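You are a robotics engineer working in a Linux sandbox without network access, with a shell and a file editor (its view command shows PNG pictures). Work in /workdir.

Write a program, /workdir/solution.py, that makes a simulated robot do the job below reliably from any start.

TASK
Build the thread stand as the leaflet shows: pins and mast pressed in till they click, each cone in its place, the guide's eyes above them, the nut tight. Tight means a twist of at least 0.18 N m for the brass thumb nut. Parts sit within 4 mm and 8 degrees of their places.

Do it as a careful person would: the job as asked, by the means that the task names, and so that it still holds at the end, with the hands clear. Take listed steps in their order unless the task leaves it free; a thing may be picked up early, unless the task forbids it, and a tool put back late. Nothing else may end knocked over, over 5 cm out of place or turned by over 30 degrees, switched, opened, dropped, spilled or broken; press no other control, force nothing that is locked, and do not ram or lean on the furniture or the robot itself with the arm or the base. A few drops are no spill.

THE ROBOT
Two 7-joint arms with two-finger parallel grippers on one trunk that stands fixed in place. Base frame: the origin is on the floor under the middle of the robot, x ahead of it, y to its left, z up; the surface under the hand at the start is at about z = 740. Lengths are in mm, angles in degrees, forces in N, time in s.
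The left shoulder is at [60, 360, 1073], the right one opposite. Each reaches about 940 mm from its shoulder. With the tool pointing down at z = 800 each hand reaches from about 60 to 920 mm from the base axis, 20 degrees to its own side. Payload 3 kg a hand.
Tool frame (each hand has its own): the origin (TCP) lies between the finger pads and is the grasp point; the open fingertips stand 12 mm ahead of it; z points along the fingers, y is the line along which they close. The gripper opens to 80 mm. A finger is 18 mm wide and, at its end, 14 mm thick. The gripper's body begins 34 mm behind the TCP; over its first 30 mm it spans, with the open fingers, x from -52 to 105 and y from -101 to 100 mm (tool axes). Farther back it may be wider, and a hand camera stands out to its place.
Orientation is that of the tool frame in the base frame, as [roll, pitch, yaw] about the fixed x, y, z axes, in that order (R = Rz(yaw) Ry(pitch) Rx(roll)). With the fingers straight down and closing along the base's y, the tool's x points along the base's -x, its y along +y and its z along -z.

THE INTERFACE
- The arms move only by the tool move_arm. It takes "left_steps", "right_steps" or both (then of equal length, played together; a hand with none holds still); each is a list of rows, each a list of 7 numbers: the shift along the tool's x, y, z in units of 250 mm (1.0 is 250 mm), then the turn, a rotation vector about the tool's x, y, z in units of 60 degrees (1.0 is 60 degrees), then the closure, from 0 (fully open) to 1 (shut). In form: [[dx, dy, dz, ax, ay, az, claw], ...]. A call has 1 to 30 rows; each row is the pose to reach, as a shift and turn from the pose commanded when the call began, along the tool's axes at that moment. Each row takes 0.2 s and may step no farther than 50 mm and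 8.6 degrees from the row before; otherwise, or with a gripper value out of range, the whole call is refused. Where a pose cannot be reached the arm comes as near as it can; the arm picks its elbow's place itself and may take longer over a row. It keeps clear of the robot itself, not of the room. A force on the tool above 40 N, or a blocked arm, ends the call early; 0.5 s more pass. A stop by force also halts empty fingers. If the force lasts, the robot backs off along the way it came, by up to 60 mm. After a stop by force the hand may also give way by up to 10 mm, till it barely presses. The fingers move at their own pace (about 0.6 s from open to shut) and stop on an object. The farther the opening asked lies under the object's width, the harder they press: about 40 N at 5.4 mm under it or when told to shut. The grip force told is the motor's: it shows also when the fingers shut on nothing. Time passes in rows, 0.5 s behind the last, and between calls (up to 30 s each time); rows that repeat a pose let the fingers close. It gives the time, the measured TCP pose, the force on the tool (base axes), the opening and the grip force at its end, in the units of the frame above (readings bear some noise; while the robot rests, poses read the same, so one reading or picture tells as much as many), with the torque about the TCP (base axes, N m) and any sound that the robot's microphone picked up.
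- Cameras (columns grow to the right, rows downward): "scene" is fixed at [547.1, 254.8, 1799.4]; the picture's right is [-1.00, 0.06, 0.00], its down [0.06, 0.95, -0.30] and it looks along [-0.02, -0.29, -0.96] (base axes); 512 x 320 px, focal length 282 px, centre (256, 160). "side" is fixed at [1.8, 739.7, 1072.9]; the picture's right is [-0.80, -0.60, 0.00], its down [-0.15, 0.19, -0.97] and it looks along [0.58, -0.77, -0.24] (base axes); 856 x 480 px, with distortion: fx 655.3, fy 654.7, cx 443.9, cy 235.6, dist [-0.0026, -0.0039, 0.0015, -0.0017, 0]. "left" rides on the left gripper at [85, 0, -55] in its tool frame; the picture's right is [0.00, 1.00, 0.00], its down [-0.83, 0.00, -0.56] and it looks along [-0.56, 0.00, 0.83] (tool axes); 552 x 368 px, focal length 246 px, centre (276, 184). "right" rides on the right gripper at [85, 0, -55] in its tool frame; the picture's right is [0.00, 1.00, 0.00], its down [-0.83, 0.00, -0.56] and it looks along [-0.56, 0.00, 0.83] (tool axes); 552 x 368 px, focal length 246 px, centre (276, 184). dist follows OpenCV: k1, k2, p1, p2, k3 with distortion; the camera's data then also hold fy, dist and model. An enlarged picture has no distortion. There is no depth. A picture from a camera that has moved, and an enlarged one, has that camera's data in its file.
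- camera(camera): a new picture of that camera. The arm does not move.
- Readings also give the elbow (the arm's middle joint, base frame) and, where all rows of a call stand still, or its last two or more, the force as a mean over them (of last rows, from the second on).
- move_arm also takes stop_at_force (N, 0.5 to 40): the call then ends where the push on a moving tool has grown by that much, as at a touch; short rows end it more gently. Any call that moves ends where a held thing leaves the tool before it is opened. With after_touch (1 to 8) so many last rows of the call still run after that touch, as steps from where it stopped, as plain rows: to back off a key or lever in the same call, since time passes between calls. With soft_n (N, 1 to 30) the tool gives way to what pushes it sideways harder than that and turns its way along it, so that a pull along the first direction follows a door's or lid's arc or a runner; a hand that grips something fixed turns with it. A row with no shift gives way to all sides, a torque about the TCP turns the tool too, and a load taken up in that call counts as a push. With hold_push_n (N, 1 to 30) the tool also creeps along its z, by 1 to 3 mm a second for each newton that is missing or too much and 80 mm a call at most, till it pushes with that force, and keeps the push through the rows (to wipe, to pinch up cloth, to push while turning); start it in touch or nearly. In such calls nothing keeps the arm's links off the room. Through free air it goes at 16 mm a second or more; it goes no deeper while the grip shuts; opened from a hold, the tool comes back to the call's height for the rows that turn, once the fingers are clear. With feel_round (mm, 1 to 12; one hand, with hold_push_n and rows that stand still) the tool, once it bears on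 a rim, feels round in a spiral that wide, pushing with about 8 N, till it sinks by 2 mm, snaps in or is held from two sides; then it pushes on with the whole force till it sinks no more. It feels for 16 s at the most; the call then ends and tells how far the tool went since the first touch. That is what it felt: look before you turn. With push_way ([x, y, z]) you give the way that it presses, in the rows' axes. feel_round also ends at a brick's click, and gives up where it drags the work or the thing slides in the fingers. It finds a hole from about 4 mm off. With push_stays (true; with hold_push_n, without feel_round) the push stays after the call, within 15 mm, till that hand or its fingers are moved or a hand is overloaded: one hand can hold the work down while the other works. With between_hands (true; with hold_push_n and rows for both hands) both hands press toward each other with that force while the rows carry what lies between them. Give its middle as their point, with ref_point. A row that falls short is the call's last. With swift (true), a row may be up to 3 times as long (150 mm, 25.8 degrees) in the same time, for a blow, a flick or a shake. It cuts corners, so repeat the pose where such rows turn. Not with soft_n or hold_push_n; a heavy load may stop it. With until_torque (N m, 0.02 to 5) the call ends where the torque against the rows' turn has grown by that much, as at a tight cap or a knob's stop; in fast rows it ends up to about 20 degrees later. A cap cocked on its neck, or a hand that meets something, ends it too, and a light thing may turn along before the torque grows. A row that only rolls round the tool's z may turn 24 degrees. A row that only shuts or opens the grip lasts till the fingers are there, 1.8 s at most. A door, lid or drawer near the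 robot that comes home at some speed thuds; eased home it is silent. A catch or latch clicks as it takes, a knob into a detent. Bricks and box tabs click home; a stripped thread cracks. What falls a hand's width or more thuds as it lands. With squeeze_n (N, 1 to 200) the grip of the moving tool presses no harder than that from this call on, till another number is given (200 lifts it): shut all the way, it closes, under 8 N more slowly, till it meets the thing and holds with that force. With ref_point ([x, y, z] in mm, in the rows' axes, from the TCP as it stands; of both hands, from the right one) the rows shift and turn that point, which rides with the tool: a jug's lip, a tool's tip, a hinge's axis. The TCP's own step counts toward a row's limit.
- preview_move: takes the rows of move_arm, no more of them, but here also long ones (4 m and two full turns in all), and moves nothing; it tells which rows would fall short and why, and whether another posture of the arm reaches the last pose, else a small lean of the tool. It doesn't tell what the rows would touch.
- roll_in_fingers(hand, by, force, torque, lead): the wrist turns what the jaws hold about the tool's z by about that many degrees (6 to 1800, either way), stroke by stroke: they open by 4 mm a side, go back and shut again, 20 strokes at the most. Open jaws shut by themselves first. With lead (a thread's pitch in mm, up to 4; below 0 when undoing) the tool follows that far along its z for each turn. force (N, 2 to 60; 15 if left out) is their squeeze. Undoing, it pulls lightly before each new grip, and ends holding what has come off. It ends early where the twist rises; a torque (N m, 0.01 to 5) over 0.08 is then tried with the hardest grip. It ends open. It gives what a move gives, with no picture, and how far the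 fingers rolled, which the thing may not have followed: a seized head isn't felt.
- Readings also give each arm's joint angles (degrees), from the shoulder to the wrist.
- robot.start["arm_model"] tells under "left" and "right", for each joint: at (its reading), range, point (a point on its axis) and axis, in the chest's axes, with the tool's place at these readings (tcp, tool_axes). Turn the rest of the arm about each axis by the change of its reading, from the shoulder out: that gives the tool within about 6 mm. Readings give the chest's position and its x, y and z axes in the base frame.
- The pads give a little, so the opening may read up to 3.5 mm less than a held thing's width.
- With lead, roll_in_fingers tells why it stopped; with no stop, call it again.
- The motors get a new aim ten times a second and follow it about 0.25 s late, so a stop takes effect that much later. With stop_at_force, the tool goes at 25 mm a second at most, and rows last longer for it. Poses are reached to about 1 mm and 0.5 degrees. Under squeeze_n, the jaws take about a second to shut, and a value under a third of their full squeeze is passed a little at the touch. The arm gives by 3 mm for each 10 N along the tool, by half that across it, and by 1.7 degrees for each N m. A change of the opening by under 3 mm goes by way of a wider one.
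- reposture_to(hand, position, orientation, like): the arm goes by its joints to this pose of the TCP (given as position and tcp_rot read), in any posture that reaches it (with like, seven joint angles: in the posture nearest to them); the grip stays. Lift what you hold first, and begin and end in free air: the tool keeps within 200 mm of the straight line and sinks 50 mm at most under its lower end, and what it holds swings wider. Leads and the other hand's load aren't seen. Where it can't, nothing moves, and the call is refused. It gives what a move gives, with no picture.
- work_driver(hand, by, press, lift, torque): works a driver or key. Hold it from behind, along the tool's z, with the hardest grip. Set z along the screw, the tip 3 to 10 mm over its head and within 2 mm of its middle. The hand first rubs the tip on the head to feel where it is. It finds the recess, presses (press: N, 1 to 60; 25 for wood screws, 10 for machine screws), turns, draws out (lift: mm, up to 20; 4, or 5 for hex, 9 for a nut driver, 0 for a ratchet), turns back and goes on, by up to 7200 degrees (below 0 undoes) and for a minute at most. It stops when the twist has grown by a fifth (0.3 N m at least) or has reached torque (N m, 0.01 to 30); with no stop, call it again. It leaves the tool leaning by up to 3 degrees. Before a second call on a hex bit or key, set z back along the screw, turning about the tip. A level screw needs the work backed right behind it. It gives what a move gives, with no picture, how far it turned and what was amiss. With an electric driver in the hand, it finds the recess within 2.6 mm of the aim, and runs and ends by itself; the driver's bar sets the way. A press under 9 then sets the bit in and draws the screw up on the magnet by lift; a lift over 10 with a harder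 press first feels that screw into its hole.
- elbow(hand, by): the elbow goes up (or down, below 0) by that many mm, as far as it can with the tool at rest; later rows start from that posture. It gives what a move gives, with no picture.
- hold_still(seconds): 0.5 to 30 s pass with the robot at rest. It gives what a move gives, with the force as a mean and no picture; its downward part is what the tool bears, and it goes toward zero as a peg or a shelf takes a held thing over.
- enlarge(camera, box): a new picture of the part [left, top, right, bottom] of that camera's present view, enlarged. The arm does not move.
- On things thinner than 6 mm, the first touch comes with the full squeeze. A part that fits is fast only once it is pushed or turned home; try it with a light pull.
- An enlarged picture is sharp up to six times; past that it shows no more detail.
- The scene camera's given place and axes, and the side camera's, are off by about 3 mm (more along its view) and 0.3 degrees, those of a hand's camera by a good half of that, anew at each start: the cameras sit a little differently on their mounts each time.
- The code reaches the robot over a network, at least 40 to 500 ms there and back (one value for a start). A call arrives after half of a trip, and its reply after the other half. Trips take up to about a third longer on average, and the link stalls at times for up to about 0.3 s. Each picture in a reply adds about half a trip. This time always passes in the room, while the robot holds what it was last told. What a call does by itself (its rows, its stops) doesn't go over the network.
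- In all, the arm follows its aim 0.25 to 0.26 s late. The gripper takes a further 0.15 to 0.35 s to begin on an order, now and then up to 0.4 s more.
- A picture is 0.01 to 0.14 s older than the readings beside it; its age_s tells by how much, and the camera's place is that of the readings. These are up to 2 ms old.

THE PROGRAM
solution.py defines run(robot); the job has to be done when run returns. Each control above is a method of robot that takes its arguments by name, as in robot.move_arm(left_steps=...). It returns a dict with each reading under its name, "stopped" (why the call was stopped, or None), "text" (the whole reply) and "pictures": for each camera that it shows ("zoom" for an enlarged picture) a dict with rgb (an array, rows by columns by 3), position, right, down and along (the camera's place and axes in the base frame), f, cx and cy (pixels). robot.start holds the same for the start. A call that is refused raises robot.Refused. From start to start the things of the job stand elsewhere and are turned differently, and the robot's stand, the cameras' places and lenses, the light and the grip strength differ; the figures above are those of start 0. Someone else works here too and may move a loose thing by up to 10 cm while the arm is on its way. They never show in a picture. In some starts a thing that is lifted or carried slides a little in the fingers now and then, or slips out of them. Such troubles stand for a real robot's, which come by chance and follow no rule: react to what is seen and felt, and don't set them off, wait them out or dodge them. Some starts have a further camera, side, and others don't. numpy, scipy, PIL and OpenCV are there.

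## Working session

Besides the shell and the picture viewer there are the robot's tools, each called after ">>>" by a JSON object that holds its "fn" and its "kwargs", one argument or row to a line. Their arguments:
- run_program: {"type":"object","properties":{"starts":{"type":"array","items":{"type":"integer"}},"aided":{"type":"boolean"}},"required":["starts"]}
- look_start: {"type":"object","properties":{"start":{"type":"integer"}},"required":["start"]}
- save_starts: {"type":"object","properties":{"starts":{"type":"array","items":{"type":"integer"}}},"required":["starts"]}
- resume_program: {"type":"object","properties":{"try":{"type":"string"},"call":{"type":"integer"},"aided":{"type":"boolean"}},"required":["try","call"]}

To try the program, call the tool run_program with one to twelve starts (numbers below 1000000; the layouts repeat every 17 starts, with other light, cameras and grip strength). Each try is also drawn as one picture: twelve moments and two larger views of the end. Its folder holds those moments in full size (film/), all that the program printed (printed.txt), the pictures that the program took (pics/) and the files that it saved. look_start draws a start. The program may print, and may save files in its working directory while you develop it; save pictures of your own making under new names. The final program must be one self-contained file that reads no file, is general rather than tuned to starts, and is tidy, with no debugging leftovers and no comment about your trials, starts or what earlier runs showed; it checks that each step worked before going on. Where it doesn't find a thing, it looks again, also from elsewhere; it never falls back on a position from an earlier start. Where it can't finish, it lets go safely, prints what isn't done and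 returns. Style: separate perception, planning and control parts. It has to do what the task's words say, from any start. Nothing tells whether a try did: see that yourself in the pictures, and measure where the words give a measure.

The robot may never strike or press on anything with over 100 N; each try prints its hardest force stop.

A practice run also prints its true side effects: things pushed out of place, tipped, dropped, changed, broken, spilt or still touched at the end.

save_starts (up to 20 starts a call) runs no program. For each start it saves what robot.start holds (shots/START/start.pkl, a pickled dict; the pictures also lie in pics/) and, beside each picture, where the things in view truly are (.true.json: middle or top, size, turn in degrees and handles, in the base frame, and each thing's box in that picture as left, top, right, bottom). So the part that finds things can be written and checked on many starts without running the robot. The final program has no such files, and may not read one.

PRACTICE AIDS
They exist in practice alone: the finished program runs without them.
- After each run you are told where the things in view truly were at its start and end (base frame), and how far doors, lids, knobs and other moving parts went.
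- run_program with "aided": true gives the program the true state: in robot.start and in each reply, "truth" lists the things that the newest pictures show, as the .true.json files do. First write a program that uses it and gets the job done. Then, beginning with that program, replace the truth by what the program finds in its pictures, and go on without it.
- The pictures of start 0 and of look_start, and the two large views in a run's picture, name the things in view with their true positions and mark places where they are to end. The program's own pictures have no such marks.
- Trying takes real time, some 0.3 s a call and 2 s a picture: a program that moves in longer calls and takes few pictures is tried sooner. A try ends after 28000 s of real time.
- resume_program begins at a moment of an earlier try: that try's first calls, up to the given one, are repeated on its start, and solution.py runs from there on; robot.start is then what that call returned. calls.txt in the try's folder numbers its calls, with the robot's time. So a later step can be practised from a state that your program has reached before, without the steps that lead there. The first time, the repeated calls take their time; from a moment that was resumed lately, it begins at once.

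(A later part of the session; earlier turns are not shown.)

```bash
cd /workdir && cat src/20_edges.py src/30_mat.py
```

```text
# ======================================================================================
# Perception: pictures, and the fit of a model's edges to them
# ======================================================================================


@dataclass
class Calibration:
    """What a camera's pictures need to be corrected by."""
    mount: np.ndarray = field(default_factory=lambda: np.eye(4))    # on the camera's side
    frame: np.ndarray = field(default_factory=lambda: np.eye(4))    # on the base's side
    level: float = 100.0                                            # how bright the mat's green is


class View:
    """A picture with its camera. blockers are (pose, shape) pairs that may hide things.

    doubt is how far the camera may be off, as the working hand reckons places.
    """

    def __init__(self, picture, calibration=Calibration(), blockers=(), doubt=0.25):
        axes = np.c_[picture["right"], picture["down"], picture["along"]]
        u, _, v = np.linalg.svd(axes)
        self.told = pose(u @ v, picture["position"])
        self.camera, self.level = calibration.frame @ self.told @ calibration.mount, calibration.level
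        self.f, self.centre = float(picture["f"]), np.array([picture["cx"], picture["cy"]], float)
        self.rgb = np.asarray(picture["rgb"], np.uint8)
        self.blockers, self.doubt = list(blockers), doubt
        self._nearness = {}

    @cached_property
    def tints(self):
        """Masks of the pixels of each colour."""
        r, g, b = np.moveaxis(cv2.GaussianBlur(self.rgb.astype(np.float32), (0, 0), 1.0) + 2, -1, 0)
        r, b = r / g, b / g
        green = (r < 0.82) & (b < 0.97) & (b > 0.55)
        grey = (r > 0.84) & (r < 1.12) & (b > 0.78) & (b < 1.15)
        return {"green": green, "red": (r > 1.9) & (b < 0.55 * r), "blue": (b > 1.3) & (r < 0.9),
                "yellow": (b < 0.52) & (r > 0.9) & (r < 1.7), "wood": (r > 1.1) & (r < 1.6) & (b > 0.45) & (b < 0.82),
                "dark": grey & (g < 1.25 * self.level), "pale": grey & (g > 0.7 * self.level), "any": np.ones_like(green),
                "bright": ((r > 1.4) | (b < 0.55)) & (g > 15)}

    @cached_property
    def tone(self):
        """The picture as edges are looked for in it: evened in contrast, and without the mat's grid."""
        tone = np.sqrt(self.rgb.astype(np.float32) + 12)
        mat = cv2.erode(cv2.morphologyEx(self.tints["green"].astype(np.float32), cv2.MORPH_CLOSE, np.ones((3, 3))), np.ones((3, 3)))
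        plain = cv2.GaussianBlur(tone * mat[..., None], (0, 0), 4) / (cv2.GaussianBlur(mat, (0, 0), 4)[..., None] + 1e-6)
        inside = np.clip(cv2.distanceTransform(mat.astype(np.uint8), cv2.DIST_L2, 3) / 3, 0, 1)[..., None]
        return cv2.GaussianBlur(tone + inside * (plain - tone), (0, 0), 0.7)

    def nearness(self, grain):
        """For each pixel and each of eight directions, how strong an edge runs that way close by, from 0 to 255."""
        if grain not in self._nearness:
            disc = cv2.getStructuringElement(cv2.MORPH_ELLIPSE, (4 * grain - 1,) * 2)
            self._nearness[grain] = np.stack([cv2.GaussianBlur(cv2.dilate(layer, disc), (0, 0), 0.8 * grain) for layer in self._edge_layers()], -1)
        return self._nearness[grain]

    def _edge_layers(self):
        gx, gy = (cv2.Sobel(self.tone, cv2.CV_32F, *d) / 8 for d in ((1, 0), (0, 1)))
        xx, yy, xy = (cv2.GaussianBlur((a * b).sum(-1), (0, 0), 0.8) for a, b in ((gx, gx), (gy, gy), (gx, gy)))
        strength, across = np.maximum(np.sqrt(np.hypot(xx - yy, 2 * xy)) - 0.04, 0), np.arctan2(2 * xy, xx - yy)
        strength /= strength + 0.12
        return [(255 * strength * np.exp(4 * (-np.cos(across - k * np.pi / 4) - 1))).astype(np.uint8) for k in range(8)]

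    def behind(self, blockers):
        """The same view with further blockers."""
        view = copy.copy(self)
        view.tone, view.tints, view.blockers = self.tone, self.tints, self.blockers + blockers
        return view

    @property
    def eye(self):
        return self.camera[:3, 3]

    def local(self, points):
        return (np.asarray(points, float) - self.eye) @ self.camera[:3, :3]

    def project(self, points):
        q = self.local(points)
        return self.centre + self.f * q[..., :2] / np.maximum(q[..., 2:], 1e-3)

    def scale(self, point):
        """Pixels per mm at that point."""
        return self.f / max(self.local(point)[2], 1.0)

    def ray(self, pixels):
        q = (np.asarray(pixels, float) - self.centre) / self.f
        return unit(np.concatenate([q, np.ones_like(q[..., :1])], -1) @ self.camera[:3, :3].T)

    def at_height(self, pixels, z):
        d = self.ray(pixels)
        return self.eye + d * ((z - self.eye[2]) / np.minimum(d[..., 2:], -1e-3))

    def frames(self, points, border=2):
        u = self.project(points)
        return ((u > border) & (u < np.array(self.rgb.shape[1::-1]) - border)).all(-1)

    def shows(self, points, border=2):
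        """Whether the points lie in the picture, with no blocker before them."""
        return self.frames(points, border) & unhidden(points, self.eye, self.blockers)

    def read(self, image, points):
        """The image's values at the pixels that show the points."""
        u = np.clip(self.project(points), 0, np.array(image.shape[1::-1]) - 1).astype(int)
        return image[u[..., 1], u[..., 0]]

    def pixels(self, places, points):
        """Rows and columns of the points, shifted to each of the places, and whether they lie in the picture."""
        a, b = self.local(places).astype(np.float32), (points @ self.camera[:3, :3]).astype(np.float32)
        scale = np.float32(self.f) / np.maximum(a[:, 2:] + b[:, 2], 1)
        u, v = (((a[:, k:k + 1] + b[:, k]) * scale + np.float32(self.centre[k])).astype(np.int32) for k in (0, 1))
        inside = (u > 0) & (u < self.rgb.shape[1]) & (v > 0) & (v < self.rgb.shape[0])
        return v * inside, u * inside, inside

    def has(self, tint, points):
        return self.read(self.tints[tint], points)


def unhidden(points, eye, blockers):
    seen = np.ones(np.shape(points)[:-1], bool)
    for T, shape in blockers:
        middle, lines = apply(T, shape.middle) - eye, points - eye
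        share = np.clip(lines @ middle / (lines * lines).sum(-1), 0, 1)
        close = seen & (np.linalg.norm(share[..., None] * lines - middle, axis=-1) < shape.radius)
        if close.any():
            back = inverse(T)
            seen[close] = ~shape.hides(apply(back, points[close]), apply(back, eye), skin=-0.3)
    return seen


def sample(image, pixels):
    """The image's values at these places; pixel i covers i to i + 1."""
    u = (np.asarray(pixels) - 0.5).astype(np.float32)
    flat = u.reshape(-1, 2)
    count = len(flat)
    flat = np.vstack([flat, np.zeros((-count % 1024, 2), np.float32)]).reshape(-1, 1024, 2)
    values = cv2.remap(image, flat[..., 0], flat[..., 1], cv2.INTER_LINEAR, borderMode=cv2.BORDER_REPLICATE)
    return values.reshape(-1, *image.shape[2:])[:count].reshape(u.shape[:-1] + image.shape[2:])


class EdgeSearch:
    """The edges that a view shows across the model's edges, up to reach pixels away."""

    def __init__(self, shape, T, view, reach, pivot):
        points, ways = shape.edges(apply(inverse(T), view.eye))
        points, ways = apply(T, points), ways @ T[:3, :3].T
        self.expected = len(points)
        seen = view.shows(points)
        points, ways = points[seen], ways[seen]
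        self.points, self.count, self.weights = points, len(points), np.zeros(0)
        if not self.count:
            return
        u = view.project(points)
        along = unit(view.project(points + 0.1 * ways) - u)
        self.weights = np.linalg.norm(np.cross(ways, unit(points - view.eye)), axis=1)
        across = np.c_[-along[:, 1], along[:, 0]]
        self.offsets = np.arange(-np.ceil(reach) - 2, np.ceil(reach) + 2.1, 1.0)
        line = u[:, None] + self.offsets[:, None] * across[:, None]
        strips = [sample(view.tone, line + s * along[:, None]) for s in (-1.5, 0, 1.5)]
        steep = np.linalg.norm(np.gradient(sum(strips) / 3, axis=1), axis=-1)
        slant = np.linalg.norm(strips[2] - strips[0], axis=-1) / 3
        left, middle, right = steep[:, :-2], steep[:, 1:-1], steep[:, 2:]
        strength = np.maximum(middle - 1.2 * slant[:, 1:-1] - 0.04, 0) * ((middle > left) & (middle >= right))
        self.strength = strength / (strength + 0.15)
        self.places = self.offsets[1:-1] + np.clip((left - right) / (2 * np.minimum(left - 2 * middle + right, -1e-9)), -0.5, 0.5)
        q = view.local(points)
        inward = -(across * q[:, :2]).sum(1) / q[:, 2]
        g = (np.c_[across, inward] * (view.f / q[:, 2:])) @ view.camera[:3, :3].T
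        self.jacobian = np.c_[g, np.cross(points - pivot, g)]

    def pull(self, step, blur):
        """Normal equations that draw the model, moved by step, to the edges near it."""
        miss = self.places - (self.jacobian @ step)[:, None]
        share = self.strength * np.exp(-0.5 * (miss / blur) ** 2)
        share /= share.sum(1, keepdims=True) + 0.15
        weighted = self.jacobian.T * self.weights * min(1.0, 25 / self.weights.sum()) / blur ** 2
        return (weighted * share.sum(1)) @ self.jacobian, weighted @ (share * miss).sum(1)

    def support(self, blur):
        return (self.strength * np.exp(-0.5 * (self.places / blur) ** 2)).max(1)


@dataclass
class Fit:
    T: np.ndarray
    score: float            # share of the model's visible edges that the pictures bear out
    seen: float             # share of its edges that lie in the pictures, unhidden
    firmness: np.ndarray    # information matrix of a shift and a turn about the shape's middle
    rating: float = 0.0


def prior(shift_sigma, turn_sigma, axes=np.eye(3), lever=(0, 0, 0)):
    """An information matrix from standard deviations along and about these axes.

    The shift is that of the point which lies by lever off the shape's middle.
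    """
    weights = 1 / np.r_[np.broadcast_to(shift_sigma, 3), np.radians(np.broadcast_to(turn_sigma, 3))] ** 2
    change = np.kron(np.eye(2), axes[:3, :3].T) @ at_lever(lever)
    return change.T @ np.diag(weights) @ change


def at_lever(lever):
    """The matrix that tells a shift and turn for a point that lies by lever off the pivot."""
    return np.block([[np.eye(3), np.cross(lever, np.eye(3))], [np.zeros((3, 3)), np.eye(3)]])


def difference(T, T0, shape):
    """The step, about the shape's middle, that leads from T0 to T."""
    return np.r_[apply(T, shape.middle) - apply(T0, shape.middle), np.radians(turn_vector(T[:3, :3] @ T0[:3, :3].T))]


def fit_edges(shape, T0, views, reach, belief, finest=0.3):
    """The pose near T0 at which the shape's edges lie on those of the views.

    reach is how far off T0 may be; belief is the information matrix that holds it to T0.
    """
    scales = [v.scale(apply(T0, shape.middle)) for v in views]
    finest = max(finest, 0.8 / max(scales))
    rounds = int(np.ceil(np.log(max(reach / 2 / finest, 1)) / np.log(1.7)))
    T, firmness = T0, np.zeros((6, 6))
    for blur in [*np.geomspace(max(reach / 2, finest), finest, rounds + 1), finest]:
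        pivot, blurs = apply(T, shape.middle), np.maximum(blur * np.array(scales), 0.8)
        searches = [(EdgeSearch(shape, T, v, 2.5 * b + 1, pivot), b) for v, b in zip(views, blurs)]
        if not any(s.count for s, _ in searches):
            return Fit(T0, 0.0, 0.0, firmness)
        step, off = np.zeros(6), difference(T, T0, shape)
        for _ in range(5):
            pulls = [s.pull(step, b) for s, b in searches if s.count]
            firmness = sum(h for h, _ in pulls)
            step = step + np.linalg.solve(firmness + belief, sum(g for _, g in pulls) - belief @ (off + step))
        T = nudged(T, step, pivot)
    return Fit(T, *edge_score(shape, T, views), firmness)


def edge_score(shape, T, views):
    blurs = [max(1.2, 0.5 * v.scale(apply(T, shape.middle))) for v in views]
    searches = [EdgeSearch(shape, T, v, 2.5 * blur, T[:3, 3]) for v, blur in zip(views, blurs)]
    support = sum(s.support(blur) @ s.weights for s, blur in zip(searches, blurs) if s.count)
    return support / (sum(s.weights.sum() for s in searches) + 4), sum(s.count for s in searches) / max(sum(s.expected for s in searches), 1)


# ======================================================================================
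# Perception: the mat, whose grid also tells how the hand cameras sit on their mounts
# ======================================================================================

TABLE_HEIGHT = 740.0


def find_mat(views):
    """The pose of the mat's top that covers most of what is green in the views, or None."""
    step = 5.0
    grid = np.stack(np.meshgrid(np.arange(0, 1200, step), np.arange(-900, 900, step), TABLE_HEIGHT + MAT_THICKNESS, indexing="ij"), -1)[:, :, 0]
    green = np.any([v.shows(grid) & v.has("green", grid) for v in views], 0)
    cover = cv2.blur(green.astype(np.float32), tuple((MAT_SIZE[::-1] / step).astype(int)))
    if cover.max() < 0.25:
        return None
    return shift(*grid[cover > cover.max() - 0.002].mean(0))


def grid_marks(view, mat):
    """Where the view shows the lines of the mat's grid: pixels, and the mat's axis across each."""
    i, j = (a.ravel() for a in np.meshgrid(np.arange(-17, 17), np.arange(-34, 34)))
    points = np.vstack([np.c_[i, j + 0.5, 0 * i], np.c_[i + 0.5, j, 0 * i]]) * MAT_GRID
    across, along = np.repeat([X, Y], len(i), 0), np.repeat([Y, X], len(i), 0)
    seen = view.shows(apply(mat, points), 15)
    points, across, along = points[seen], across[seen], along[seen]
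    if len(points) < 50:
        return np.zeros((0, 2)), np.zeros((0, 3))
    offsets = np.arange(-7, 7.01, 0.25)
    patch = points[:, None, None] + offsets[:, None, None] * across[:, None, None] + np.arange(-2, 2.1)[:, None] * along[:, None, None]
    patch = apply(mat, patch)
    profile = sample(view.rgb.astype(np.float32).sum(-1), view.project(patch)).mean(-1)
    ridge = -ndimage.gaussian_filter1d(profile / profile.mean(1, keepdims=True), 2.0, axis=1, order=2, mode="nearest")
    top = np.where(np.abs(offsets) <= 5, ridge, -1).argmax(1)
    a, b, c = (ridge[np.arange(len(top)), top + k] for k in (-1, 0, 1))
    off = offsets[top] + 0.25 * np.clip((a - c) / (2 * np.minimum(a - 2 * b + c, -1e-9)), -0.5, 0.5)
    good = view.has("green", patch).all((1, 2)) & (b > 0.002) & (b >= np.maximum(a, c))
    return view.project(apply(mat, points + off[:, None] * across))[good], across[good]


def calibrate(pictures, mat):
    """A hand camera's calibration, from pictures of the grid in order of growing turn."""
    mount, marks = np.eye(4), []
    stiffness = np.diag(np.r_[np.diag(prior(2.0, 0.25)), np.diag(prior([20, 20, 3], [0.2, 0.2, 3]))])
    for picture in pictures:
        view = View(picture, Calibration(mount))
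        marks.append((view, *grid_marks(view, mat)))
        for spread in (None, 1.5, 0.7, 0.3, 0.3):
            rows, misses, weights = zip(*(_grid_misses(*mark, mount, mat, spread) for mark in marks))
            J, miss, weight = np.vstack(rows), np.concatenate(misses), np.concatenate(weights)
            off = np.r_[mount[:3, 3], np.radians(turn_vector(mount)), np.zeros(6)]
            step = -np.linalg.solve((J.T * weight) @ J + stiffness, J.T @ (weight * miss) + stiffness @ off)
            mount, mat = mount @ nudged(np.eye(4), step[:6], np.zeros(3)), nudged(mat, step[6:], mat[:3, 3])
    greens = np.concatenate([view.rgb[view.tints["green"], 1] for view, _, _ in marks])
    return Calibration(mount, shift(0, 0, TABLE_HEIGHT + MAT_THICKNESS - mat[2, 3]), float(np.median(greens)))


def _grid_misses(view, pixels, across, mount, mat, spread):
    """How far the marks lie off the grid, how that changes with the mount and the mat, and their weights.

    With no spread, all marks of the view are taken to lie about equally far off.
    """
    view.camera = view.told @ mount
    normal, ways, rays = mat[:3, 2], across @ mat[:3, :3].T, view.ray(pixels)
    points = view.eye + rays * ((mat[:3, 3] - view.eye) @ normal / (rays @ normal))[:, None]
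    miss = wrap(((points - mat[:3, 3]) * ways).sum(1), MAT_GRID)
    common = np.angle(np.exp(2j * np.pi * miss / MAT_GRID) @ across) * MAT_GRID / (2 * np.pi) @ across.T
    if spread is None:
        miss = common + wrap(miss - common, MAT_GRID)
    weight = 0.3 / (1 + (miss / spread if spread else miss - common) ** 2) ** 2
    w = ways - normal * ((ways * rays).sum(1) / (rays @ normal))[:, None]
    R = view.camera[:3, :3]
    return np.c_[w @ R, np.cross(points - view.eye, w) @ R, -w, -np.cross(points - mat[:3, 3], w)], miss, weight
```

```bash
cd /workdir && cat src/35_search.py src/40_scene.py
```

```text
# ======================================================================================
# Perception: the search for a part anywhere on the table
# ======================================================================================


class Floor:
    """The table's top, with the mat on it."""

    def __init__(self, mat):
        self.mat = mat
        self.layers = [(inverse(mat), MAT_SIZE / 2, mat[2, 3])]

    def height(self, points, margin=0.0):
        height = np.full(np.shape(points)[:-1], TABLE_HEIGHT)
        for back, half, top in self.layers:
            height[(np.abs(apply(back, points)[..., :2]) < half + margin).all(-1)] = top
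        return height

    def resting(self, shape, T):
        """The pose, raised or lowered so that the shape touches the floor."""
        points = apply(T, shape.points)
        return raised(T, (self.height(points, -1.0) - points[:, 2]).max())

    def places(self, step, near=None, radius=0.0):
        """Points all over the floor, or round a place."""
        grid = apply(self.mat, np.stack(np.meshgrid(np.arange(-240, 400, step), np.arange(-620, 620, step), 0), -1).reshape(-1, 3))
        if near is not None:
            grid = grid[np.linalg.norm(grid[:, :2] - near[:2], axis=1) < radius]
        grid[:, 2] = self.height(grid)
        return grid


def attitudes(kind, tilt):
    """The ways in which a part may lie at that tilt, as poses with its lowest point at 0 and its core above the origin."""
    level = tilt % 180 == 0
    period = kind.symmetry if level else 360
    count = max(1, int(period * max(kind.shape.radius * (1 if level else np.sin(np.radians(tilt))), 15) / (400 * kind.grain)))
    poses = [turn(Z, yaw) @ turn(Y, tilt) for yaw in np.arange(count) * period / count]
    return [shift(*-apply(T, kind.shape.core[0])[:2], -apply(T, kind.shape.points)[:, 2].min()) @ T for T in poses]


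def tint_share(kind, T, places, views):
    """For the part at T shifted to each place, the share of it that has its colour in the pictures."""
    hits, counts = np.zeros((2, len(places)))
    for view in views:
        rows, columns, inside = view.pixels(places, apply(T, kind.shape.core))
        hits += (view.tints[kind.tint][rows, columns] & inside).sum(1)
        counts += inside.sum(1)
    return hits / (counts + 3)


def edge_share(kind, T, places, views):
    """For the part at T shifted to each of these close places, the share of its edges that lie near edges of the pictures."""
    shape, middle, shares = kind.shape, places.mean(0), [np.zeros(len(places))] * 2
    for view in views:
        if not view.frames(middle + apply(T, shape.core), -50).any():
            continue
        points, ways = shape.edges(apply(inverse(T), view.eye - middle))
        every = max(1, len(points) // 60)
        points, ways = apply(T, points[::every]), ways[::every] @ T[:3, :3].T
        along = view.project(middle + points + 0.1 * ways) - view.project(middle + points)
        layers = np.round(np.arctan2(along[:, 1], along[:, 0]) * 8 / np.pi).astype(int) % 8
        rows, columns, inside = view.pixels(places, points)
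        shares.append((view.nearness(kind.grain)[rows, columns, layers] * inside).sum(1) / np.maximum(inside.sum(1), 0.7 * len(points) + 1))
    return np.sort(shares, 0)[-2:].T @ [0.35, 0.65]


def guesses(kind, tilt, places, views, count):
    """The poses, far enough apart, at which the part at that tilt fits the pictures best."""
    poses, found = attitudes(kind, tilt), []
    places = places[_promising(kind, apply(poses[0], kind.shape.core[:1]), places, views)]
    for T in poses:
        tinted = places[tint_share(kind, T, places, views) > 0.5]
        tiles = np.floor(tinted[:, :2] / (100 * kind.grain)) @ [1, 1000]
        for tile in np.unique(tiles):
            some = tinted[tiles == tile]
            shares = edge_share(kind, T, some, views)
            found += [(shares[i], shift(*some[i]) @ T) for i in np.argsort(-shares)[:12]]
    chosen = []
    for _, T in sorted(found, key=lambda f: -f[0])[:1500]:
        if len(chosen) < count and not any(alike(kind, T, other) for other in chosen):
            chosen.append(T)
    return chosen


def _promising(kind, core, places, views):
    """Whether the part's colour, and edges close by, show at each place in most pictures."""
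    votes = np.zeros(len(places))
    for view in views:
        rows, columns, inside = view.pixels(places, core)
        size = int(2 * min(kind.shape.radius, 60)) | 1
        busy = cv2.blur(view.nearness(1).max(-1), (size, size)) > 25
        tinted = cv2.dilate(view.tints[kind.tint].astype(np.uint8), np.ones((11, 11))) > 0
        votes += (inside * np.where((busy & tinted)[rows, columns], 1.0, -0.9))[:, 0]
    return votes > 0


def alike(kind, A, B):
    axis = 0 if kind.symmetry == 360 else 2
    return (norm(apply(A, kind.shape.middle) - apply(B, kind.shape.middle)) < 10 * kind.grain
            and angle_between(A[:3, axis], B[:3, axis]) < 1500 * kind.grain / (kind.shape.radius + 25))


def rating(kind, fit, views):
    """How sure it is that the pictures show the part at the fit's pose, from 0 to 1."""
    core = apply(fit.T, kind.shape.core)
    tints = np.concatenate([v.has(kind.tint, core)[v.shows(core)] for v in views])
    tinted = kind.shiny or min(1.0, tints.sum() / (0.7 * len(tints) + 1))
    return fit.score * tinted * min(1.0, 0.6 + 0.3 * fit.seen * len(views))


def best_fit(kind, poses, views, reach, belief):
    """The best of the fits that begin at these poses."""
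    fits = [fit_edges(kind.shape, T, views, reach, belief) for T in poses]
    for fit in fits:
        fit.rating = rating(kind, fit, views)
    return max(fits, key=lambda fit: fit.rating)


def search(kind, tilt, floor, places, views, count):
    """Fits of the part, resting on the floor at about that tilt, to the places that look most like it."""
    fits, reach = [], 5 * kind.grain
    for T in guesses(kind, tilt, places, views, count):
        showing = [v for v in views if v.shows(apply(T, kind.shape.core), -10).any()]
        if not showing:
            continue
        if kind.symmetry or tilt % 180 == 0:
            fit = best_fit(kind, [T], showing, reach, prior([reach, reach, 0.3], [0.2, 0.2, 8]))
        else:
            fit = best_fit(kind, [T], showing, reach, prior(reach, 10))
            fit = best_fit(kind, [floor.resting(kind.shape, fit.T)], showing, 3, prior([5, 5, 1], 8))
            fit.rating -= 0.03
        fits.append(fit)
    return fits


def find_leaflet(floor, views):
    """The pose behind the mat at which the leaflet's print suits the pictures best, or None."""
    places = floor.places(5.0)
    places = places[places[:, 0] > floor.mat[0, 3] + MAT_SIZE[0] / 2 + 5]
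    views = [v for v in views if v.shows(places).any()]
    inks = [1 - np.clip(grey / np.percentile(grey, 85), 0, 1) for grey in (cv2.GaussianBlur(v.rgb.mean(-1), (0, 0), 2.5) for v in views)]

    def darkness(points):
        shown = [v.pixels(places, points) for v in views]
        counts = sum(inside for _, _, inside in shown)
        means = sum(ink[rows, columns] * inside for ink, (rows, columns, inside) in zip(inks, shown)) / np.maximum(counts, 1)
        return means.sum(1) / np.maximum((counts > 0).sum(1), 0.8 * len(points))

    turns = [turn(Z, yaw - 90) for yaw in range(-30, 31, 2)]
    contrasts = np.array([darkness(apply(T, LEAFLET_INK)) - darkness(apply(T, LEAFLET_PAPER)) for T in turns])
    yaw, place = np.unravel_index(contrasts.argmax(), contrasts.shape)
    if contrasts.max() < 0.4:
        return None
    return fit_edges(LEAFLET, shift(*places[place]) @ turns[yaw], views, 4, prior([4, 4, 0.2], [0.1, 0.1, 1])).T


# ======================================================================================
# Perception: what is known of the table
# ======================================================================================

SURE, LIKELY = 0.45, 0.3        # ratings of a fit


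@dataclass(eq=False)
class Thing:
    kind: Kind
    T: np.ndarray
    rating: float = 1.0
    built_in: bool = False
    detours: int = 0            # how often it has been set down elsewhere
    hard_to_see: bool = False   # whether it was once missed where it lay

    @property
    def shape(self):
        return self.kind.shape

    @property
    def middle(self):
        return apply(self.T, self.shape.middle)


def in_block(thing):
    return thing.shape is PIN and thing.T[2, 2] > 0.99 and thing.T[2, 3] < TABLE_HEIGHT + MAT_THICKNESS + 12


class Scene:
    def __init__(self, mat):
        self.floor = Floor(mat)
        self.things = []
        self.clutter = np.zeros((0, 3))

    @property
    def base(self):
        return self.all("base")[0]

    def loose(self, name):
        return [thing for thing in self.all(name) if not thing.built_in]

    def all(self, name):
        return [thing for thing in self.things if thing.kind.name == name]

    def blockers(self, but=()):
        return [(thing.T, thing.shape) for thing in self.things if thing not in but]

    def taken(self, points, depth=0.0):
        """Whether the points lie inside a known thing."""
        inside = np.zeros(len(points), bool)
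        for thing in self.things:
            close = np.linalg.norm(points - thing.middle, axis=1) < thing.shape.radius - min(depth, 0)
            inside[close] |= thing.shape.distance(apply(inverse(thing.T), points[close])) < -depth
        return inside

    def has_room(self, kind, T):
        """Whether a part could be there, without lying in the floor or in a known thing."""
        sunk = self.floor.resting(kind.shape, T)[2, 3] - T[2, 3]
        return (sunk < 5 or kind.symmetry) and self.taken(apply(T, kind.shape.core), -1).mean() < 0.2

    def move_base(self, T):
        """Sets the base's pose, and with it that of all that is built in."""
        change = T @ inverse(self.base.T)
        for thing in self.things:
            if thing.built_in:
                thing.T = change @ thing.T
        self.floor.layers[1:] = [(inverse(T), np.array([125, 62.5]), T[2, 3] + PLATE_TOP)]

    def confirms(self, thing, views, needs_proof=False):
        """Whether the views bear the thing's pose out or, if it needs no proof, can't tell."""
        views = [view.behind(self.blockers(but=[thing])) for view in views]
        views = [view for view in views if view.shows(apply(thing.T, thing.shape.core)).mean() > (0.5 if needs_proof else 0.9)]
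        if not views:
            return not needs_proof
        fit = best_fit(thing.kind, [thing.T], views, 3, resting_estimate(thing, 2.0).belief)
        if fit.rating > SURE and not thing.built_in:
            thing.T, thing.rating = fit.T, fit.rating
        return fit.rating > (SURE if needs_proof else 0.8 * LIKELY) or in_block(thing)

    def find(self, kind, views, places, count=1, lift=0.0):
        """Adds up to count things of that kind that lie at these places and are no known thing, and gives them."""
        places, views = places[~self.taken(places + (5 + lift) * Z)] + lift * Z, [view.behind(self.blockers()) for view in views]
        places = places[np.any([view.shows(places + 25 * Z, -30) for view in views], 0)] if views else places[:0]
        fits = [fit for tilt in kind.tilts for fit in search(kind, tilt, self.floor, places, views, 5 + count)]
        found = []
        for fit in sorted(fits, key=lambda fit: -fit.rating):
            if len(found) < count and fit.rating > LIKELY and self.has_room(kind, fit.T):
                found.append(Thing(kind, fit.T, fit.rating))
                self.things.append(found[-1])
        return found

    def find_base(self, views):
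        """Looks for the base, with what is built in, round its last place."""
        floor = Floor(self.floor.mat)
        fits = search(KINDS["base"], 0, floor, floor.places(12.0, self.base.middle, 140), views, 8)
        fit = max(fits, key=lambda fit: fit.rating, default=None)
        if fit and fit.rating > LIKELY:
            self.move_base(fit.T)

    def find_clutter(self, views):
        """Fills, as heaps, the room above the table that shows bright colours in every view and is no known thing."""
        places = self.floor.places(8.0)
        points = np.vstack([places + height * Z for height in np.arange(4, 110, 8)])
        votes = np.zeros((2, len(points)))
        for view in views:
            index = np.flatnonzero(view.shows(points))
            bright = cv2.morphologyEx(view.tints["bright"].astype(np.uint8), cv2.MORPH_CLOSE, np.ones((21, 21))) > 0
            known = np.zeros(bright.shape, np.uint8)
            for thing in self.things:
                if thing.kind.name != "leaflet":
                    cv2.fillConvexPoly(known, cv2.convexHull(view.project(apply(thing.T, thing.shape.points)).clip(-2000, 2000).astype(np.int32)), 1)
            unknown = cv2.morphologyEx((bright & (cv2.dilate(known, np.ones((9, 9))) == 0)).astype(np.uint8), cv2.MORPH_OPEN, np.ones((25, 25)))
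            votes[0, index] += view.read(unknown, points[index])
            votes[1, index] += ~view.read(bright | (known > 0), points[index])
        full = (votes[0] > 0) & (votes[1] == 0) & ~self.taken(points, -8)
        bare = ~full.reshape(-1, len(places))[:3].any(0)
        from_rim = cKDTree(places[bare, :2]).query(points[:, :2])[0]
        self.clutter = points[full & (from_rim > 1) & (points[:, 2] < TABLE_HEIGHT + 35 + 1.5 * from_rim)]
```

```bash
cd /workdir && cat src/45_closeups.py src/50_arm.py src/55_room.py
```

```text
# ======================================================================================
# Perception: close looks at things whose place is nearly known
# ======================================================================================


@dataclass
class Estimate:
    thing: Thing
    T: np.ndarray
    belief: np.ndarray      # information matrix of a shift and a turn about the shape's middle
    others: tuple = ()      # further poses that it may have
    rating: float = 0.0     # of the view that bears it out best
    seen: float = 0.0


def loosened(belief, shift_sigma, turn_sigma=0.05):
    return np.linalg.inv(np.linalg.inv(belief) + np.linalg.inv(prior(shift_sigma, turn_sigma)))


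def resting_estimate(thing, reach=5.0):
    flat = thing.kind.symmetry or abs(thing.T[2, 2]) > 0.9995
    return Estimate(thing, thing.T, prior([reach, reach, 0.6 if flat else 1], [0.3, 0.3, reach / 2] if flat else 3))


def post_estimate(thing):
    """A pin or the mast stands in its hole, where it may lean a little."""
    lean = np.degrees(2.5 / (2 * thing.shape.middle[2]))
    upright = aligned(thing.T, Z)
    others = [upright] + [upright @ turn(apply(turn(Z, angle), X), 1.3 * lean) for angle in range(0, 360, 60)]
    return Estimate(thing, thing.T, prior(0.9, [lean, lean, 1], lever=thing.T[:3, 3] - thing.middle), others)


def held_estimate(thing, tool, held):
    """A part in the fingers may have slid along them or turned between them."""
    swings = np.degrees([-7, 0, 7] / np.float64(max(thing.shape.radius, 20)))
    others = [tool @ shift(x, 0, z) @ turn(Y, a) @ held for x in (-8, 0, 8) for z in (-8, 0, 8) for a in swings]
    belief = prior([4, 0.5, 4], [1.5, 5, 1.5], tool, tool[:3, 3] - apply(tool @ held, thing.shape.middle))
    return Estimate(thing, tool @ held, belief, others)


def seated_estimate(thing, depth):
    """A part that was let go may have been caught above its seat."""
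    return Estimate(thing, thing.T, prior([2, 2, 3], 3), [raised(thing.T, height) for height in np.arange(6, depth + 6, 6)])


def fit_view(estimate, view):
    kind, belief = estimate.thing.kind, loosened(estimate.belief, view.doubt)
    fit = best_fit(kind, [estimate.T], [view], 4, belief)
    if estimate.others and fit.seen > 0.05 and fit.score < 0.62:
        other = best_fit(kind, estimate.others, [view], 4 if len(estimate.others) > 7 else 2, belief)
        if other.rating > 1.1 * fit.rating + 0.02:
            return other
    return fit


def measure(estimates, views, scene):
    """The estimates, improved by the views.

    Each view may be shifted as a whole, as far as it is in doubt, so that it counts mainly for
    how the things lie to each other.
    """
    fits = [[fit_view(e, view.behind(scene.blockers(but=[e.thing]))) for view in views] for e in estimates]
    first, size = 6 * len(estimates), 6 * len(estimates) + 3 * len(views)
    known = np.diag(np.r_[np.zeros(first), np.repeat([view.doubt ** -2 for view in views], 3)])
    terms = []
    for i, estimate in enumerate(estimates):
        known[6 * i:6 * i + 6, 6 * i:6 * i + 6] = estimate.belief
        for k, fit in enumerate(fits[i]):
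            A = np.eye(6, size, 6 * i) + np.vstack([np.eye(3, size, first + 3 * k), np.zeros((3, size))])
            terms.append((A, 0.3 * fit.firmness * np.clip(5 * fit.rating - 0.8, 0, 1), difference(fit.T, estimate.T, estimate.thing.shape)))
    weights = np.ones(len(terms))
    for _ in range(4):
        spread = np.linalg.inv(known + sum(w * A.T @ H @ A for w, (A, H, _) in zip(weights, terms)))
        steps = spread @ sum(w * A.T @ H @ d for w, (A, H, d) in zip(weights, terms))
        weights = [1 / (1 + (d - A @ steps) @ H @ (d - A @ steps) / 20) for A, H, d in terms]
    return [Estimate(e.thing, nudged(e.T, steps[i:i + 6], apply(e.T, e.thing.shape.middle)), loosened(np.linalg.inv(spread[i:i + 6, i:i + 6]), 0.4),
                     rating=max(fit.rating for fit in own), seen=max(fit.seen for fit in own))
            for i, e, own in zip(range(0, first, 6), estimates, fits)]


def refit_mast(T, views):
    """The best fit of the lying mast either way round; its ends are too small to count in a search."""
    flipped = T @ shift(0, 0, 282) @ turn(Y, 180)
    poses = [A @ shift(0, 0, along) for A in (T, flipped) for along in range(-32, 33, 8)]
    return best_fit(KINDS["mast"], poses, views, 5, prior([5, 5, 0.5], [0.3, 0.3, 2]))


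# ======================================================================================
# Planning: what the arms reach
# ======================================================================================

FULL_OPENING = 80.0
DOWN = np.diag([-1.0, 1.0, -1.0, 1.0])      # fingers down, camera toward the robot


class Arm:
    """The joints of one arm. All methods work on many postures at once."""

    def __init__(self, model, chest):
        self.rest = np.array(model["at"], float)
        self.low, self.high = np.array(model["range"], float).T
        self.points = apply(chest, model["point"])
        self.axes = unit(model["axis"]) @ chest[:3, :3].T
        self.tool = chest @ pose(np.array(model["tool_axes"]).T, model["tcp"])
        self.roll_sign = float(np.sign(self.axes[6] @ self.tool[:3, 2]))
        self.forearm_sign = float(np.sign(self.axes[4] @ (self.points[3] - self.points[5])))
        self.inward_sign = -float(np.sign(self.axes[5, 1] * self.points[0, 1]))
        self.elbow_limit = -np.inf      # the least y that the elbow should have
        self.skews = [np.cross(np.eye(3), axis) for axis in self.axes]

    def forward(self, q):
        """Tool poses, joint axes and joint places."""
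        R, t = np.tile(np.eye(3), (len(q), 1, 1)), np.zeros((len(q), 3))
        axes, points = [], []
        for axis, point, K, angle in zip(self.axes, self.points, self.skews, np.radians(q - self.rest).T):
            axes.append(R @ axis)
            points.append(R @ point + t)
            R = R @ (np.eye(3) + np.sin(angle)[:, None, None] * K + (1 - np.cos(angle))[:, None, None] * (K @ K))
            t = points[-1] - R @ point
        T = np.tile(np.eye(4), (len(q), 1, 1))
        T[:, :3, :3], T[:, :3, 3] = R, t
        return T @ self.tool, np.stack(axes, 1), np.stack(points, 1)

    @staticmethod
    def _jacobian(T, axes, points):
        return np.concatenate([np.cross(axes, T[:, None, :3, 3] - points) / 300, axes], 2).transpose(0, 2, 1)

    def _wish(self, q, axes, points):
        """A change of the joints toward the rest, off their limits, and of the elbow away from the wall."""
        crowding = np.maximum(self.low + 25 - q, 0) - np.maximum(q - self.high + 25, 0)
        inward = np.cross(axes, points[:, 3:4] - points)[..., 1] * (np.arange(7) < 3)
        too_far = np.maximum(self.elbow_limit - points[:, 3, 1:2], 0)
        return np.radians(0.25 * crowding + (self.rest - q) * [0.03, 0.03, 0.1, 0, 0.03, 0, 0]) + inward * too_far / 250 ** 2

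    def approach(self, q, goals, rounds, steered=True):
        """Postures nearer to the goals. Unsteered, the joints turn as little as they can, as the robot's do."""
        for _ in range(rounds):
            T, axes, points = self.forward(q)
            J, wish = self._jacobian(T, axes, points), steered * self._wish(q, axes, points)[..., None]
            miss = np.c_[(goals - T)[:, :3, 3] / 300, np.cross(T[:, :3, :3], goals[:, :3, :3], axis=1).sum(2) / 2]
            gain = np.linalg.solve(J @ J.transpose(0, 2, 1) + 1e-3 * np.eye(6), miss[..., None] - J @ wish)
            step = np.degrees(wish + J.transpose(0, 2, 1) @ gain)[..., 0]
            q = np.clip(q + step / np.maximum(np.abs(step).max(1, keepdims=True) / 25, 1), self.low, self.high)
        return q

    def solve(self, goals):
        """The postures that are reached by moving from the rest to the goals, and the strain of each."""
        goals = np.asarray(goals)
        lean, roll = lean_and_roll(self.tool, goals)
        both = np.concatenate([goals, goals])
        lean, roll = np.vstack([lean, lean]), np.r_[roll, roll - 360 * np.where(roll > 0, 1, -1)]
        q = np.tile(self.rest, (len(both), 1))
        for share in np.linspace(0.1, 1, 10):
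            q = self.approach(q, part_way(self.tool, both, lean, roll, share), 2)
        q = self.approach(q, both, 6)
        strain = self.strain(q, both).reshape(2, -1)
        best, index = strain.argmin(0), np.arange(len(goals))
        return q.reshape(2, -1, 7)[best, index], strain[best, index]

    def follow(self, posture, poses, steered=True):
        """The postures on the way from this one through the poses."""
        postures = [posture[None]]
        for T in poses:
            postures.append(self.approach(postures[-1], T[None], 3, steered))
        return np.vstack(postures[1:])

    def strain(self, q, goals):
        """0 for an easy posture, 1 at the verge of what is sensible, more beyond."""
        T, axes, points = self.forward(q)
        off = np.linalg.norm((T - goals)[:, :3, 3], axis=1) + 100 * np.abs((T - goals)[:, :3, :3]).max((1, 2))
        margin = np.minimum(q - self.low, self.high - q).min(1)
        agility = np.linalg.svd(self._jacobian(T, axes, points), compute_uv=False)[:, -1]
        return np.max([0 * off, (35 - margin) / 27, (0.35 - agility) / 0.2, np.where(off > 6, 2 + off / 100, 0)], 0)

    def elbows(self, q):
        return self.forward(q)[2][:, 3]

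    def balls(self, q):
        """Middles and radii of balls that cover the wrist, the forearm, which bulges to its inner side, and the elbow."""
        _, axes, points = self.forward(q)
        back, aside, radii = np.array([(0, 0, 68), (0, 72, 64), (70, 76, 56), (140, 52, 60), (210, 12, 66), (285, 0, 68)], float).T
        forearm = points[:, 5:6] + self.forearm_sign * back[:, None] * axes[:, 4:5] + self.inward_sign * aside[:, None] * axes[:, 5:6]
        elbow = points[:, 3:4] + np.array([[-52], [52]]) * axes[:, 3:4]
        return np.concatenate([forearm, elbow], 1), np.r_[radii, 68, 68]


def lean_and_roll(start, goals):
    """For each goal, the turn (base axes) that brings the tool's z there, and the roll round it that is left."""
    axis = np.cross(start[:3, 2], goals[:, :3, 2])
    lean = unit(axis) * np.degrees(np.arctan2(np.linalg.norm(axis, axis=1), goals[:, :3, 2] @ start[:3, 2]))[:, None]
    x = Rotation.from_rotvec(lean, degrees=True).apply(start[:3, 0])
    return lean, np.degrees(np.arctan2(-(x * goals[:, :3, 1]).sum(1), (x * goals[:, :3, 0]).sum(1)))


def part_way(start, goals, lean, roll, share):
    """The poses that share of the way from start to the goals, leaning and rolling as given."""
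    share = np.reshape(share, (-1, 1))
    leaned = Rotation.from_rotvec(lean * share, degrees=True).as_matrix()
    rolled = Rotation.from_rotvec(roll[:, None] * share * Z, degrees=True).as_matrix()
    T = np.tile(np.eye(4), (len(leaned), 1, 1))
    T[:, :3, :3] = leaned @ start[:3, :3] @ rolled
    T[:, :3, 3] = start[:3, 3] + share * (goals[:, :3, 3] - start[:3, 3])
    return T


def line(start, goal, pace, roll_near=0.0):
    """Poses on the straight way to the goal, at most pace mm and 7.5 degrees apart.

    The tool rolls that way round which comes nearest to roll_near.
    """
    lean, roll = lean_and_roll(start, goal[None])
    roll = roll_near + wrap(roll - roll_near)
    count = int(np.ceil(max(norm((goal - start)[:3, 3]) / pace, (norm(lean) + abs(roll[0])) / 7.5, 1)))
    return list(part_way(start, goal[None], lean, roll, np.arange(1, count + 1) / count))


# ======================================================================================
# Planning: keeping clear of things
# ======================================================================================

FAR = 40.0                      # clearances are not told apart beyond this
ZONE = np.array([560.0, 630.0])     # how far behind and beside the mat's middle the room is free


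class Room:
    """What a hand has to keep clear of: points of things, the floor and the walls."""

    def __init__(self, floor, clouds):
        self.floor = floor
        self.points = np.vstack([np.full((1, 3), 1e5), *clouds]).astype(np.float32)
        self.tree = cKDTree(self.points)

    @classmethod
    def of(cls, scene, but=(), more=()):
        clouds = [apply(thing.T, thing.shape.points) for thing in scene.things if thing not in but]
        return cls(scene.floor, [scene.clutter, *clouds, *more])

    def to_things(self, shape, poses):
        """The least distance from the shape to any thing, for each pose."""
        low, high = shape.points.min(0) - FAR, shape.points.max(0) + FAR
        distances = np.full(len(poses), FAR)
        for i, T in enumerate(poses):
            near = self.points[((self.points - apply(T, shape.middle).astype(np.float32)) ** 2).sum(1) < (shape.radius + FAR) ** 2]
            near = (near - T[:3, 3]) @ T[:3, :3]
            near = near[((near > low) & (near < high)).all(1)]
            if len(near):
                distances[i] = min(shape.distance(near).min(), FAR)
        return distances

    def to_floor(self, shape, poses):
        """The least height of the shape above the floor, or its distance to a wall, for each pose."""
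        poses = np.asarray(poses)
        points = shape.corners @ poses[:, :3, :3].transpose(0, 2, 1) + poses[:, None, :3, 3]
        return np.minimum(points[..., 2] - self.floor.height(points, 2.0), self._to_walls(points)).min(1)

    def _to_walls(self, points):
        x, y, _ = np.moveaxis(points - self.floor.mat[:3, 3], -1, 0)
        return np.minimum(ZONE[0] - x, ZONE[1] + y)

    def to_links(self, arm, postures):
        """The least distance from the forearm to any thing, for each posture."""
        middles, radii = arm.balls(postures)
        return (self.tree.query(middles, distance_upper_bound=150)[0] - radii).min(1)

    def to_arm(self, arm, postures):
        """The least distance from the forearm to any thing, the table or a wall, for each posture."""
        middles, radii = arm.balls(postures)
        bounds = np.minimum(self._to_walls(middles) + 10, middles[..., 2] - TABLE_HEIGHT) - radii
        return np.minimum(self.to_links(arm, postures), bounds.min(1))

    def to_hand(self, poses, opening):
        return np.minimum(self.to_things(PALM, poses) - 2, self.to_things(fingers(round(opening)), poses))

    def to_all(self, arm, posture, T):
        """The least distance of the open hand and its forearm to anything."""
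        return min(self.to_hand([T], FULL_OPENING)[0], self.to_floor(PALM, [T])[0], self.to_floor(fingers(FULL_OPENING), [T])[0],
                   self.to_arm(arm, posture[None])[0] + 10)


def arm_cloud(arm, posture, tool, opening):
    """Points on a hand and its forearm."""
    middles, radii = arm.balls(posture[None])
    ball = unit(Box((-1, 1), (-1, 1), (-1, 1)).surface(0.35))
    return np.vstack([apply(tool, PALM.points), apply(tool, fingers(round(opening)).points), *(m + r * ball for m, r in zip(middles[0], radii))])


def parking(side, floor):
    """Where the hand of that side (1 is left) waits, out of the other's way."""
    return shift(380, max(side * 540, floor.mat[1, 3] - ZONE[1] + 130), 1120) @ DOWN


@dataclass
class Load:
    thing: Thing
    held: np.ndarray        # its pose in the tool frame
    width: float


@dataclass
class Route:
    clearance: float = -np.inf      # the least on the way; less is entered for awkward postures
    poses: list = ()
    postures: np.ndarray = None


def route(arm, posture, start, goal, room, opening, load=None, margin=22.0, lowest=880.0):
    """A route up from the start, across at the lowest free height, and down to the goal; with the margin if any has that."""
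    (final,), (least_strain,) = arm.solve([goal])

    def clearances(poses):
        shapes = [(PALM, poses), (fingers(round(opening)), poses)] + ([(load.thing.shape, [T @ load.held for T in poses])] if load else [])
        return np.min([np.minimum(room.to_things(*s), room.to_floor(*s)) for s in shapes], 0)

    def crossings(a, b, first):
        """Poses from a to b, with rough postures where the arm is not just to follow them."""
        straight = line(a, b, 45, arm.roll_sign * (final[6] - posture[6]))
        yield straight, None
        last = arm.approach(final[None], b[None], 8)[0]
        steps = np.linspace(first, last, 2 + max(len(straight), int(np.abs(last - first).max() / 7.5)))[1:]
        by_joints = [*arm.forward(steps[:-1])[0], b]
        yield [pose(T[:3, :3], p) for T, p in zip(by_joints, np.linspace(a[:3, 3], b[:3, 3], len(steps) + 1)[1:])], steps
        yield by_joints, steps
        for x in (-110, -10):
            bow = np.sin(np.linspace(0, np.pi, len(straight) + 1)[1:]) * (room.floor.mat[0, 3] + x - (a[0, 3] + b[0, 3]) / 2)
            yield [shift(offset) @ T for offset, T in zip(bow, straight)], None

    def ease(poses, postures):
        """What is left of the margin for the arm's links and joints."""
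        strains = arm.strain(postures, np.array(poses))
        if strains.max() >= 2 or np.abs(np.diff(postures, axis=0)).max() > 40:
            return -np.inf
        return min(room.to_arm(arm, postures).min() + 10, margin - 20 * (strains.max() - 1.3),
                   margin - 40 * (strains[-1] - max(least_strain + 0.1, 0.95)), margin + 3 - np.abs(postures[-1] - final).max() / 15)

    allowed = np.minimum(clearances([start, goal]) - 3, margin)
    best = Route()
    for height in np.arange(max(min(start[2, 3], goal[2, 3]), lowest), 1290, 35):
        a, b = (at_height(T, max(height, T[2, 3])) for T in (start, goal))
        up, down = line(start, a, 40), line(b, goal, 40)
        shortfall = min((clearances(up) - allowed[0]).min(), (clearances(down) - allowed[1]).min(), 0)
        rising = arm.follow(posture, up)
        for across, rough in crossings(a, b, rising[-1]):
            clearance = min(clearances(across).min(), margin + shortfall)
            if clearance > best.clearance + 0.5:
                crossing = arm.follow(rising[-1], across) if rough is None else arm.approach(rough, np.array(across), 5)
                poses, postures = up + across + down, np.vstack([rising, crossing, arm.follow(crossing[-1], down)])
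                new = [True] + [sum(gap(A, B)) > 0.01 for A, B in zip(poses, poses[1:])]
                found = Route(min(clearance, ease(poses, postures)), list(itertools.compress(poses, new)), postures[new])
                best = max(best, found, key=lambda route: route.clearance)
            if best.clearance > margin - 1:
                return best
    return best


def looking_at(target, azimuth, slant, distance, off_axis=0.0):
    """The tool pose whose camera sees the target along that azimuth and slant from the vertical.

    The target shows by off_axis from the picture's middle toward the fingers.
    """
    T = turn(Z, azimuth) @ DOWN @ turn(Y, 34.2 - slant + off_axis)
    way = apply(turn(Z, azimuth), [np.sin(np.radians(slant)), 0, -np.cos(np.radians(slant))])
    T[:3, 3] = target - distance * way - T[:3, :3] @ CAMERA[:3, 3]
    return T


def station(arm, room, target, azimuth, slant, distance):
    """A free pose within reach from which the camera looks at the target about that way, or None."""
    changes = sorted(((more, turned, share) for more in (0, 7, 14, 21, -10) for turned in (0, 20, -20, 40, -40) for share in (1, 0.88, 1.15)),
                     key=lambda c: abs(c[0]) + abs(c[1]) / 2 + 70 * abs(c[2] - 1))
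    poses = [looking_at(target, azimuth + turned, slant + more, distance * share) for more, turned, share in changes]
    postures, strains = arm.solve(poses)
    return next((T for T, posture, strain in zip(poses, postures, strains) if strain < 0.9 and room.to_all(arm, posture, T) > 25), None)


def in_picture(tool, point):
    """Whether the hand camera's picture shows the point, well inside and off the fingers' sides."""
    x, y, depth = apply(inverse(tool @ CAMERA), point)
    return abs(x) < (0.7 if y < 0.1 * depth else 0.25) * depth and -0.65 * depth < y < 0.5 * depth


def sight(eye, target, subjects, blockers, reach=30.0):
    """The least share, over the subjects, of their edges round the target that can be seen from the eye."""
    shares = []
    for thing in subjects:
        points = apply(thing.T, thing.shape.edges(apply(inverse(thing.T), eye))[0])
        distances = np.linalg.norm(points - target, axis=1)
        points = points[distances < distances.min(initial=1e3) + reach]
        others = [b for b in blockers if b[1] is not thing.shape or b[0] is not thing.T]
        shares.append(unhidden(points, eye, others).sum() / (len(points) + 1))
    return 0.7 * min(shares) + 0.3 * np.mean(shares)


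def viewpoints(arm, now, target, subjects, blockers, room, eyes, slants=(50, 65, 80)):
    """Tool poses from which a free hand sees the subjects at the target, the best first.

    It is better to look from another side than the eyes that have looked already.
    """
    poses = [now] + [looking_at(target, azimuth, slant, distance, 18 if slant > 40 else 5)
                     for azimuth in range(0, 360, 20) for slant in slants for distance in (300, 390, 480)]
    postures, strains = arm.solve(poses)
    rated = []
    for T, posture, strain in zip(poses, postures, strains):
        eye = (T @ CAMERA)[:3, 3]
        if strain > 0.9 or not in_picture(T, target) or norm(eye - target) > 500:
            continue
        clear = room.to_all(arm, posture, T)
        if clear > 25:
            apart = min([np.sin(np.radians(angle_between(eye - target, other - target))) for other in eyes], default=1)
            effort = 0.3 * strain + (FAR - clear) / 100 + norm(eye - target) / 1500 + (0.12 + gap(T, now)[0] / 4000) * (T is not now)
            rated.append((effort - 1.5 * sight(eye, target, subjects, blockers) - 0.9 * apart, T))
    return [T for _, T in sorted(rated, key=lambda r: r[0])]
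```

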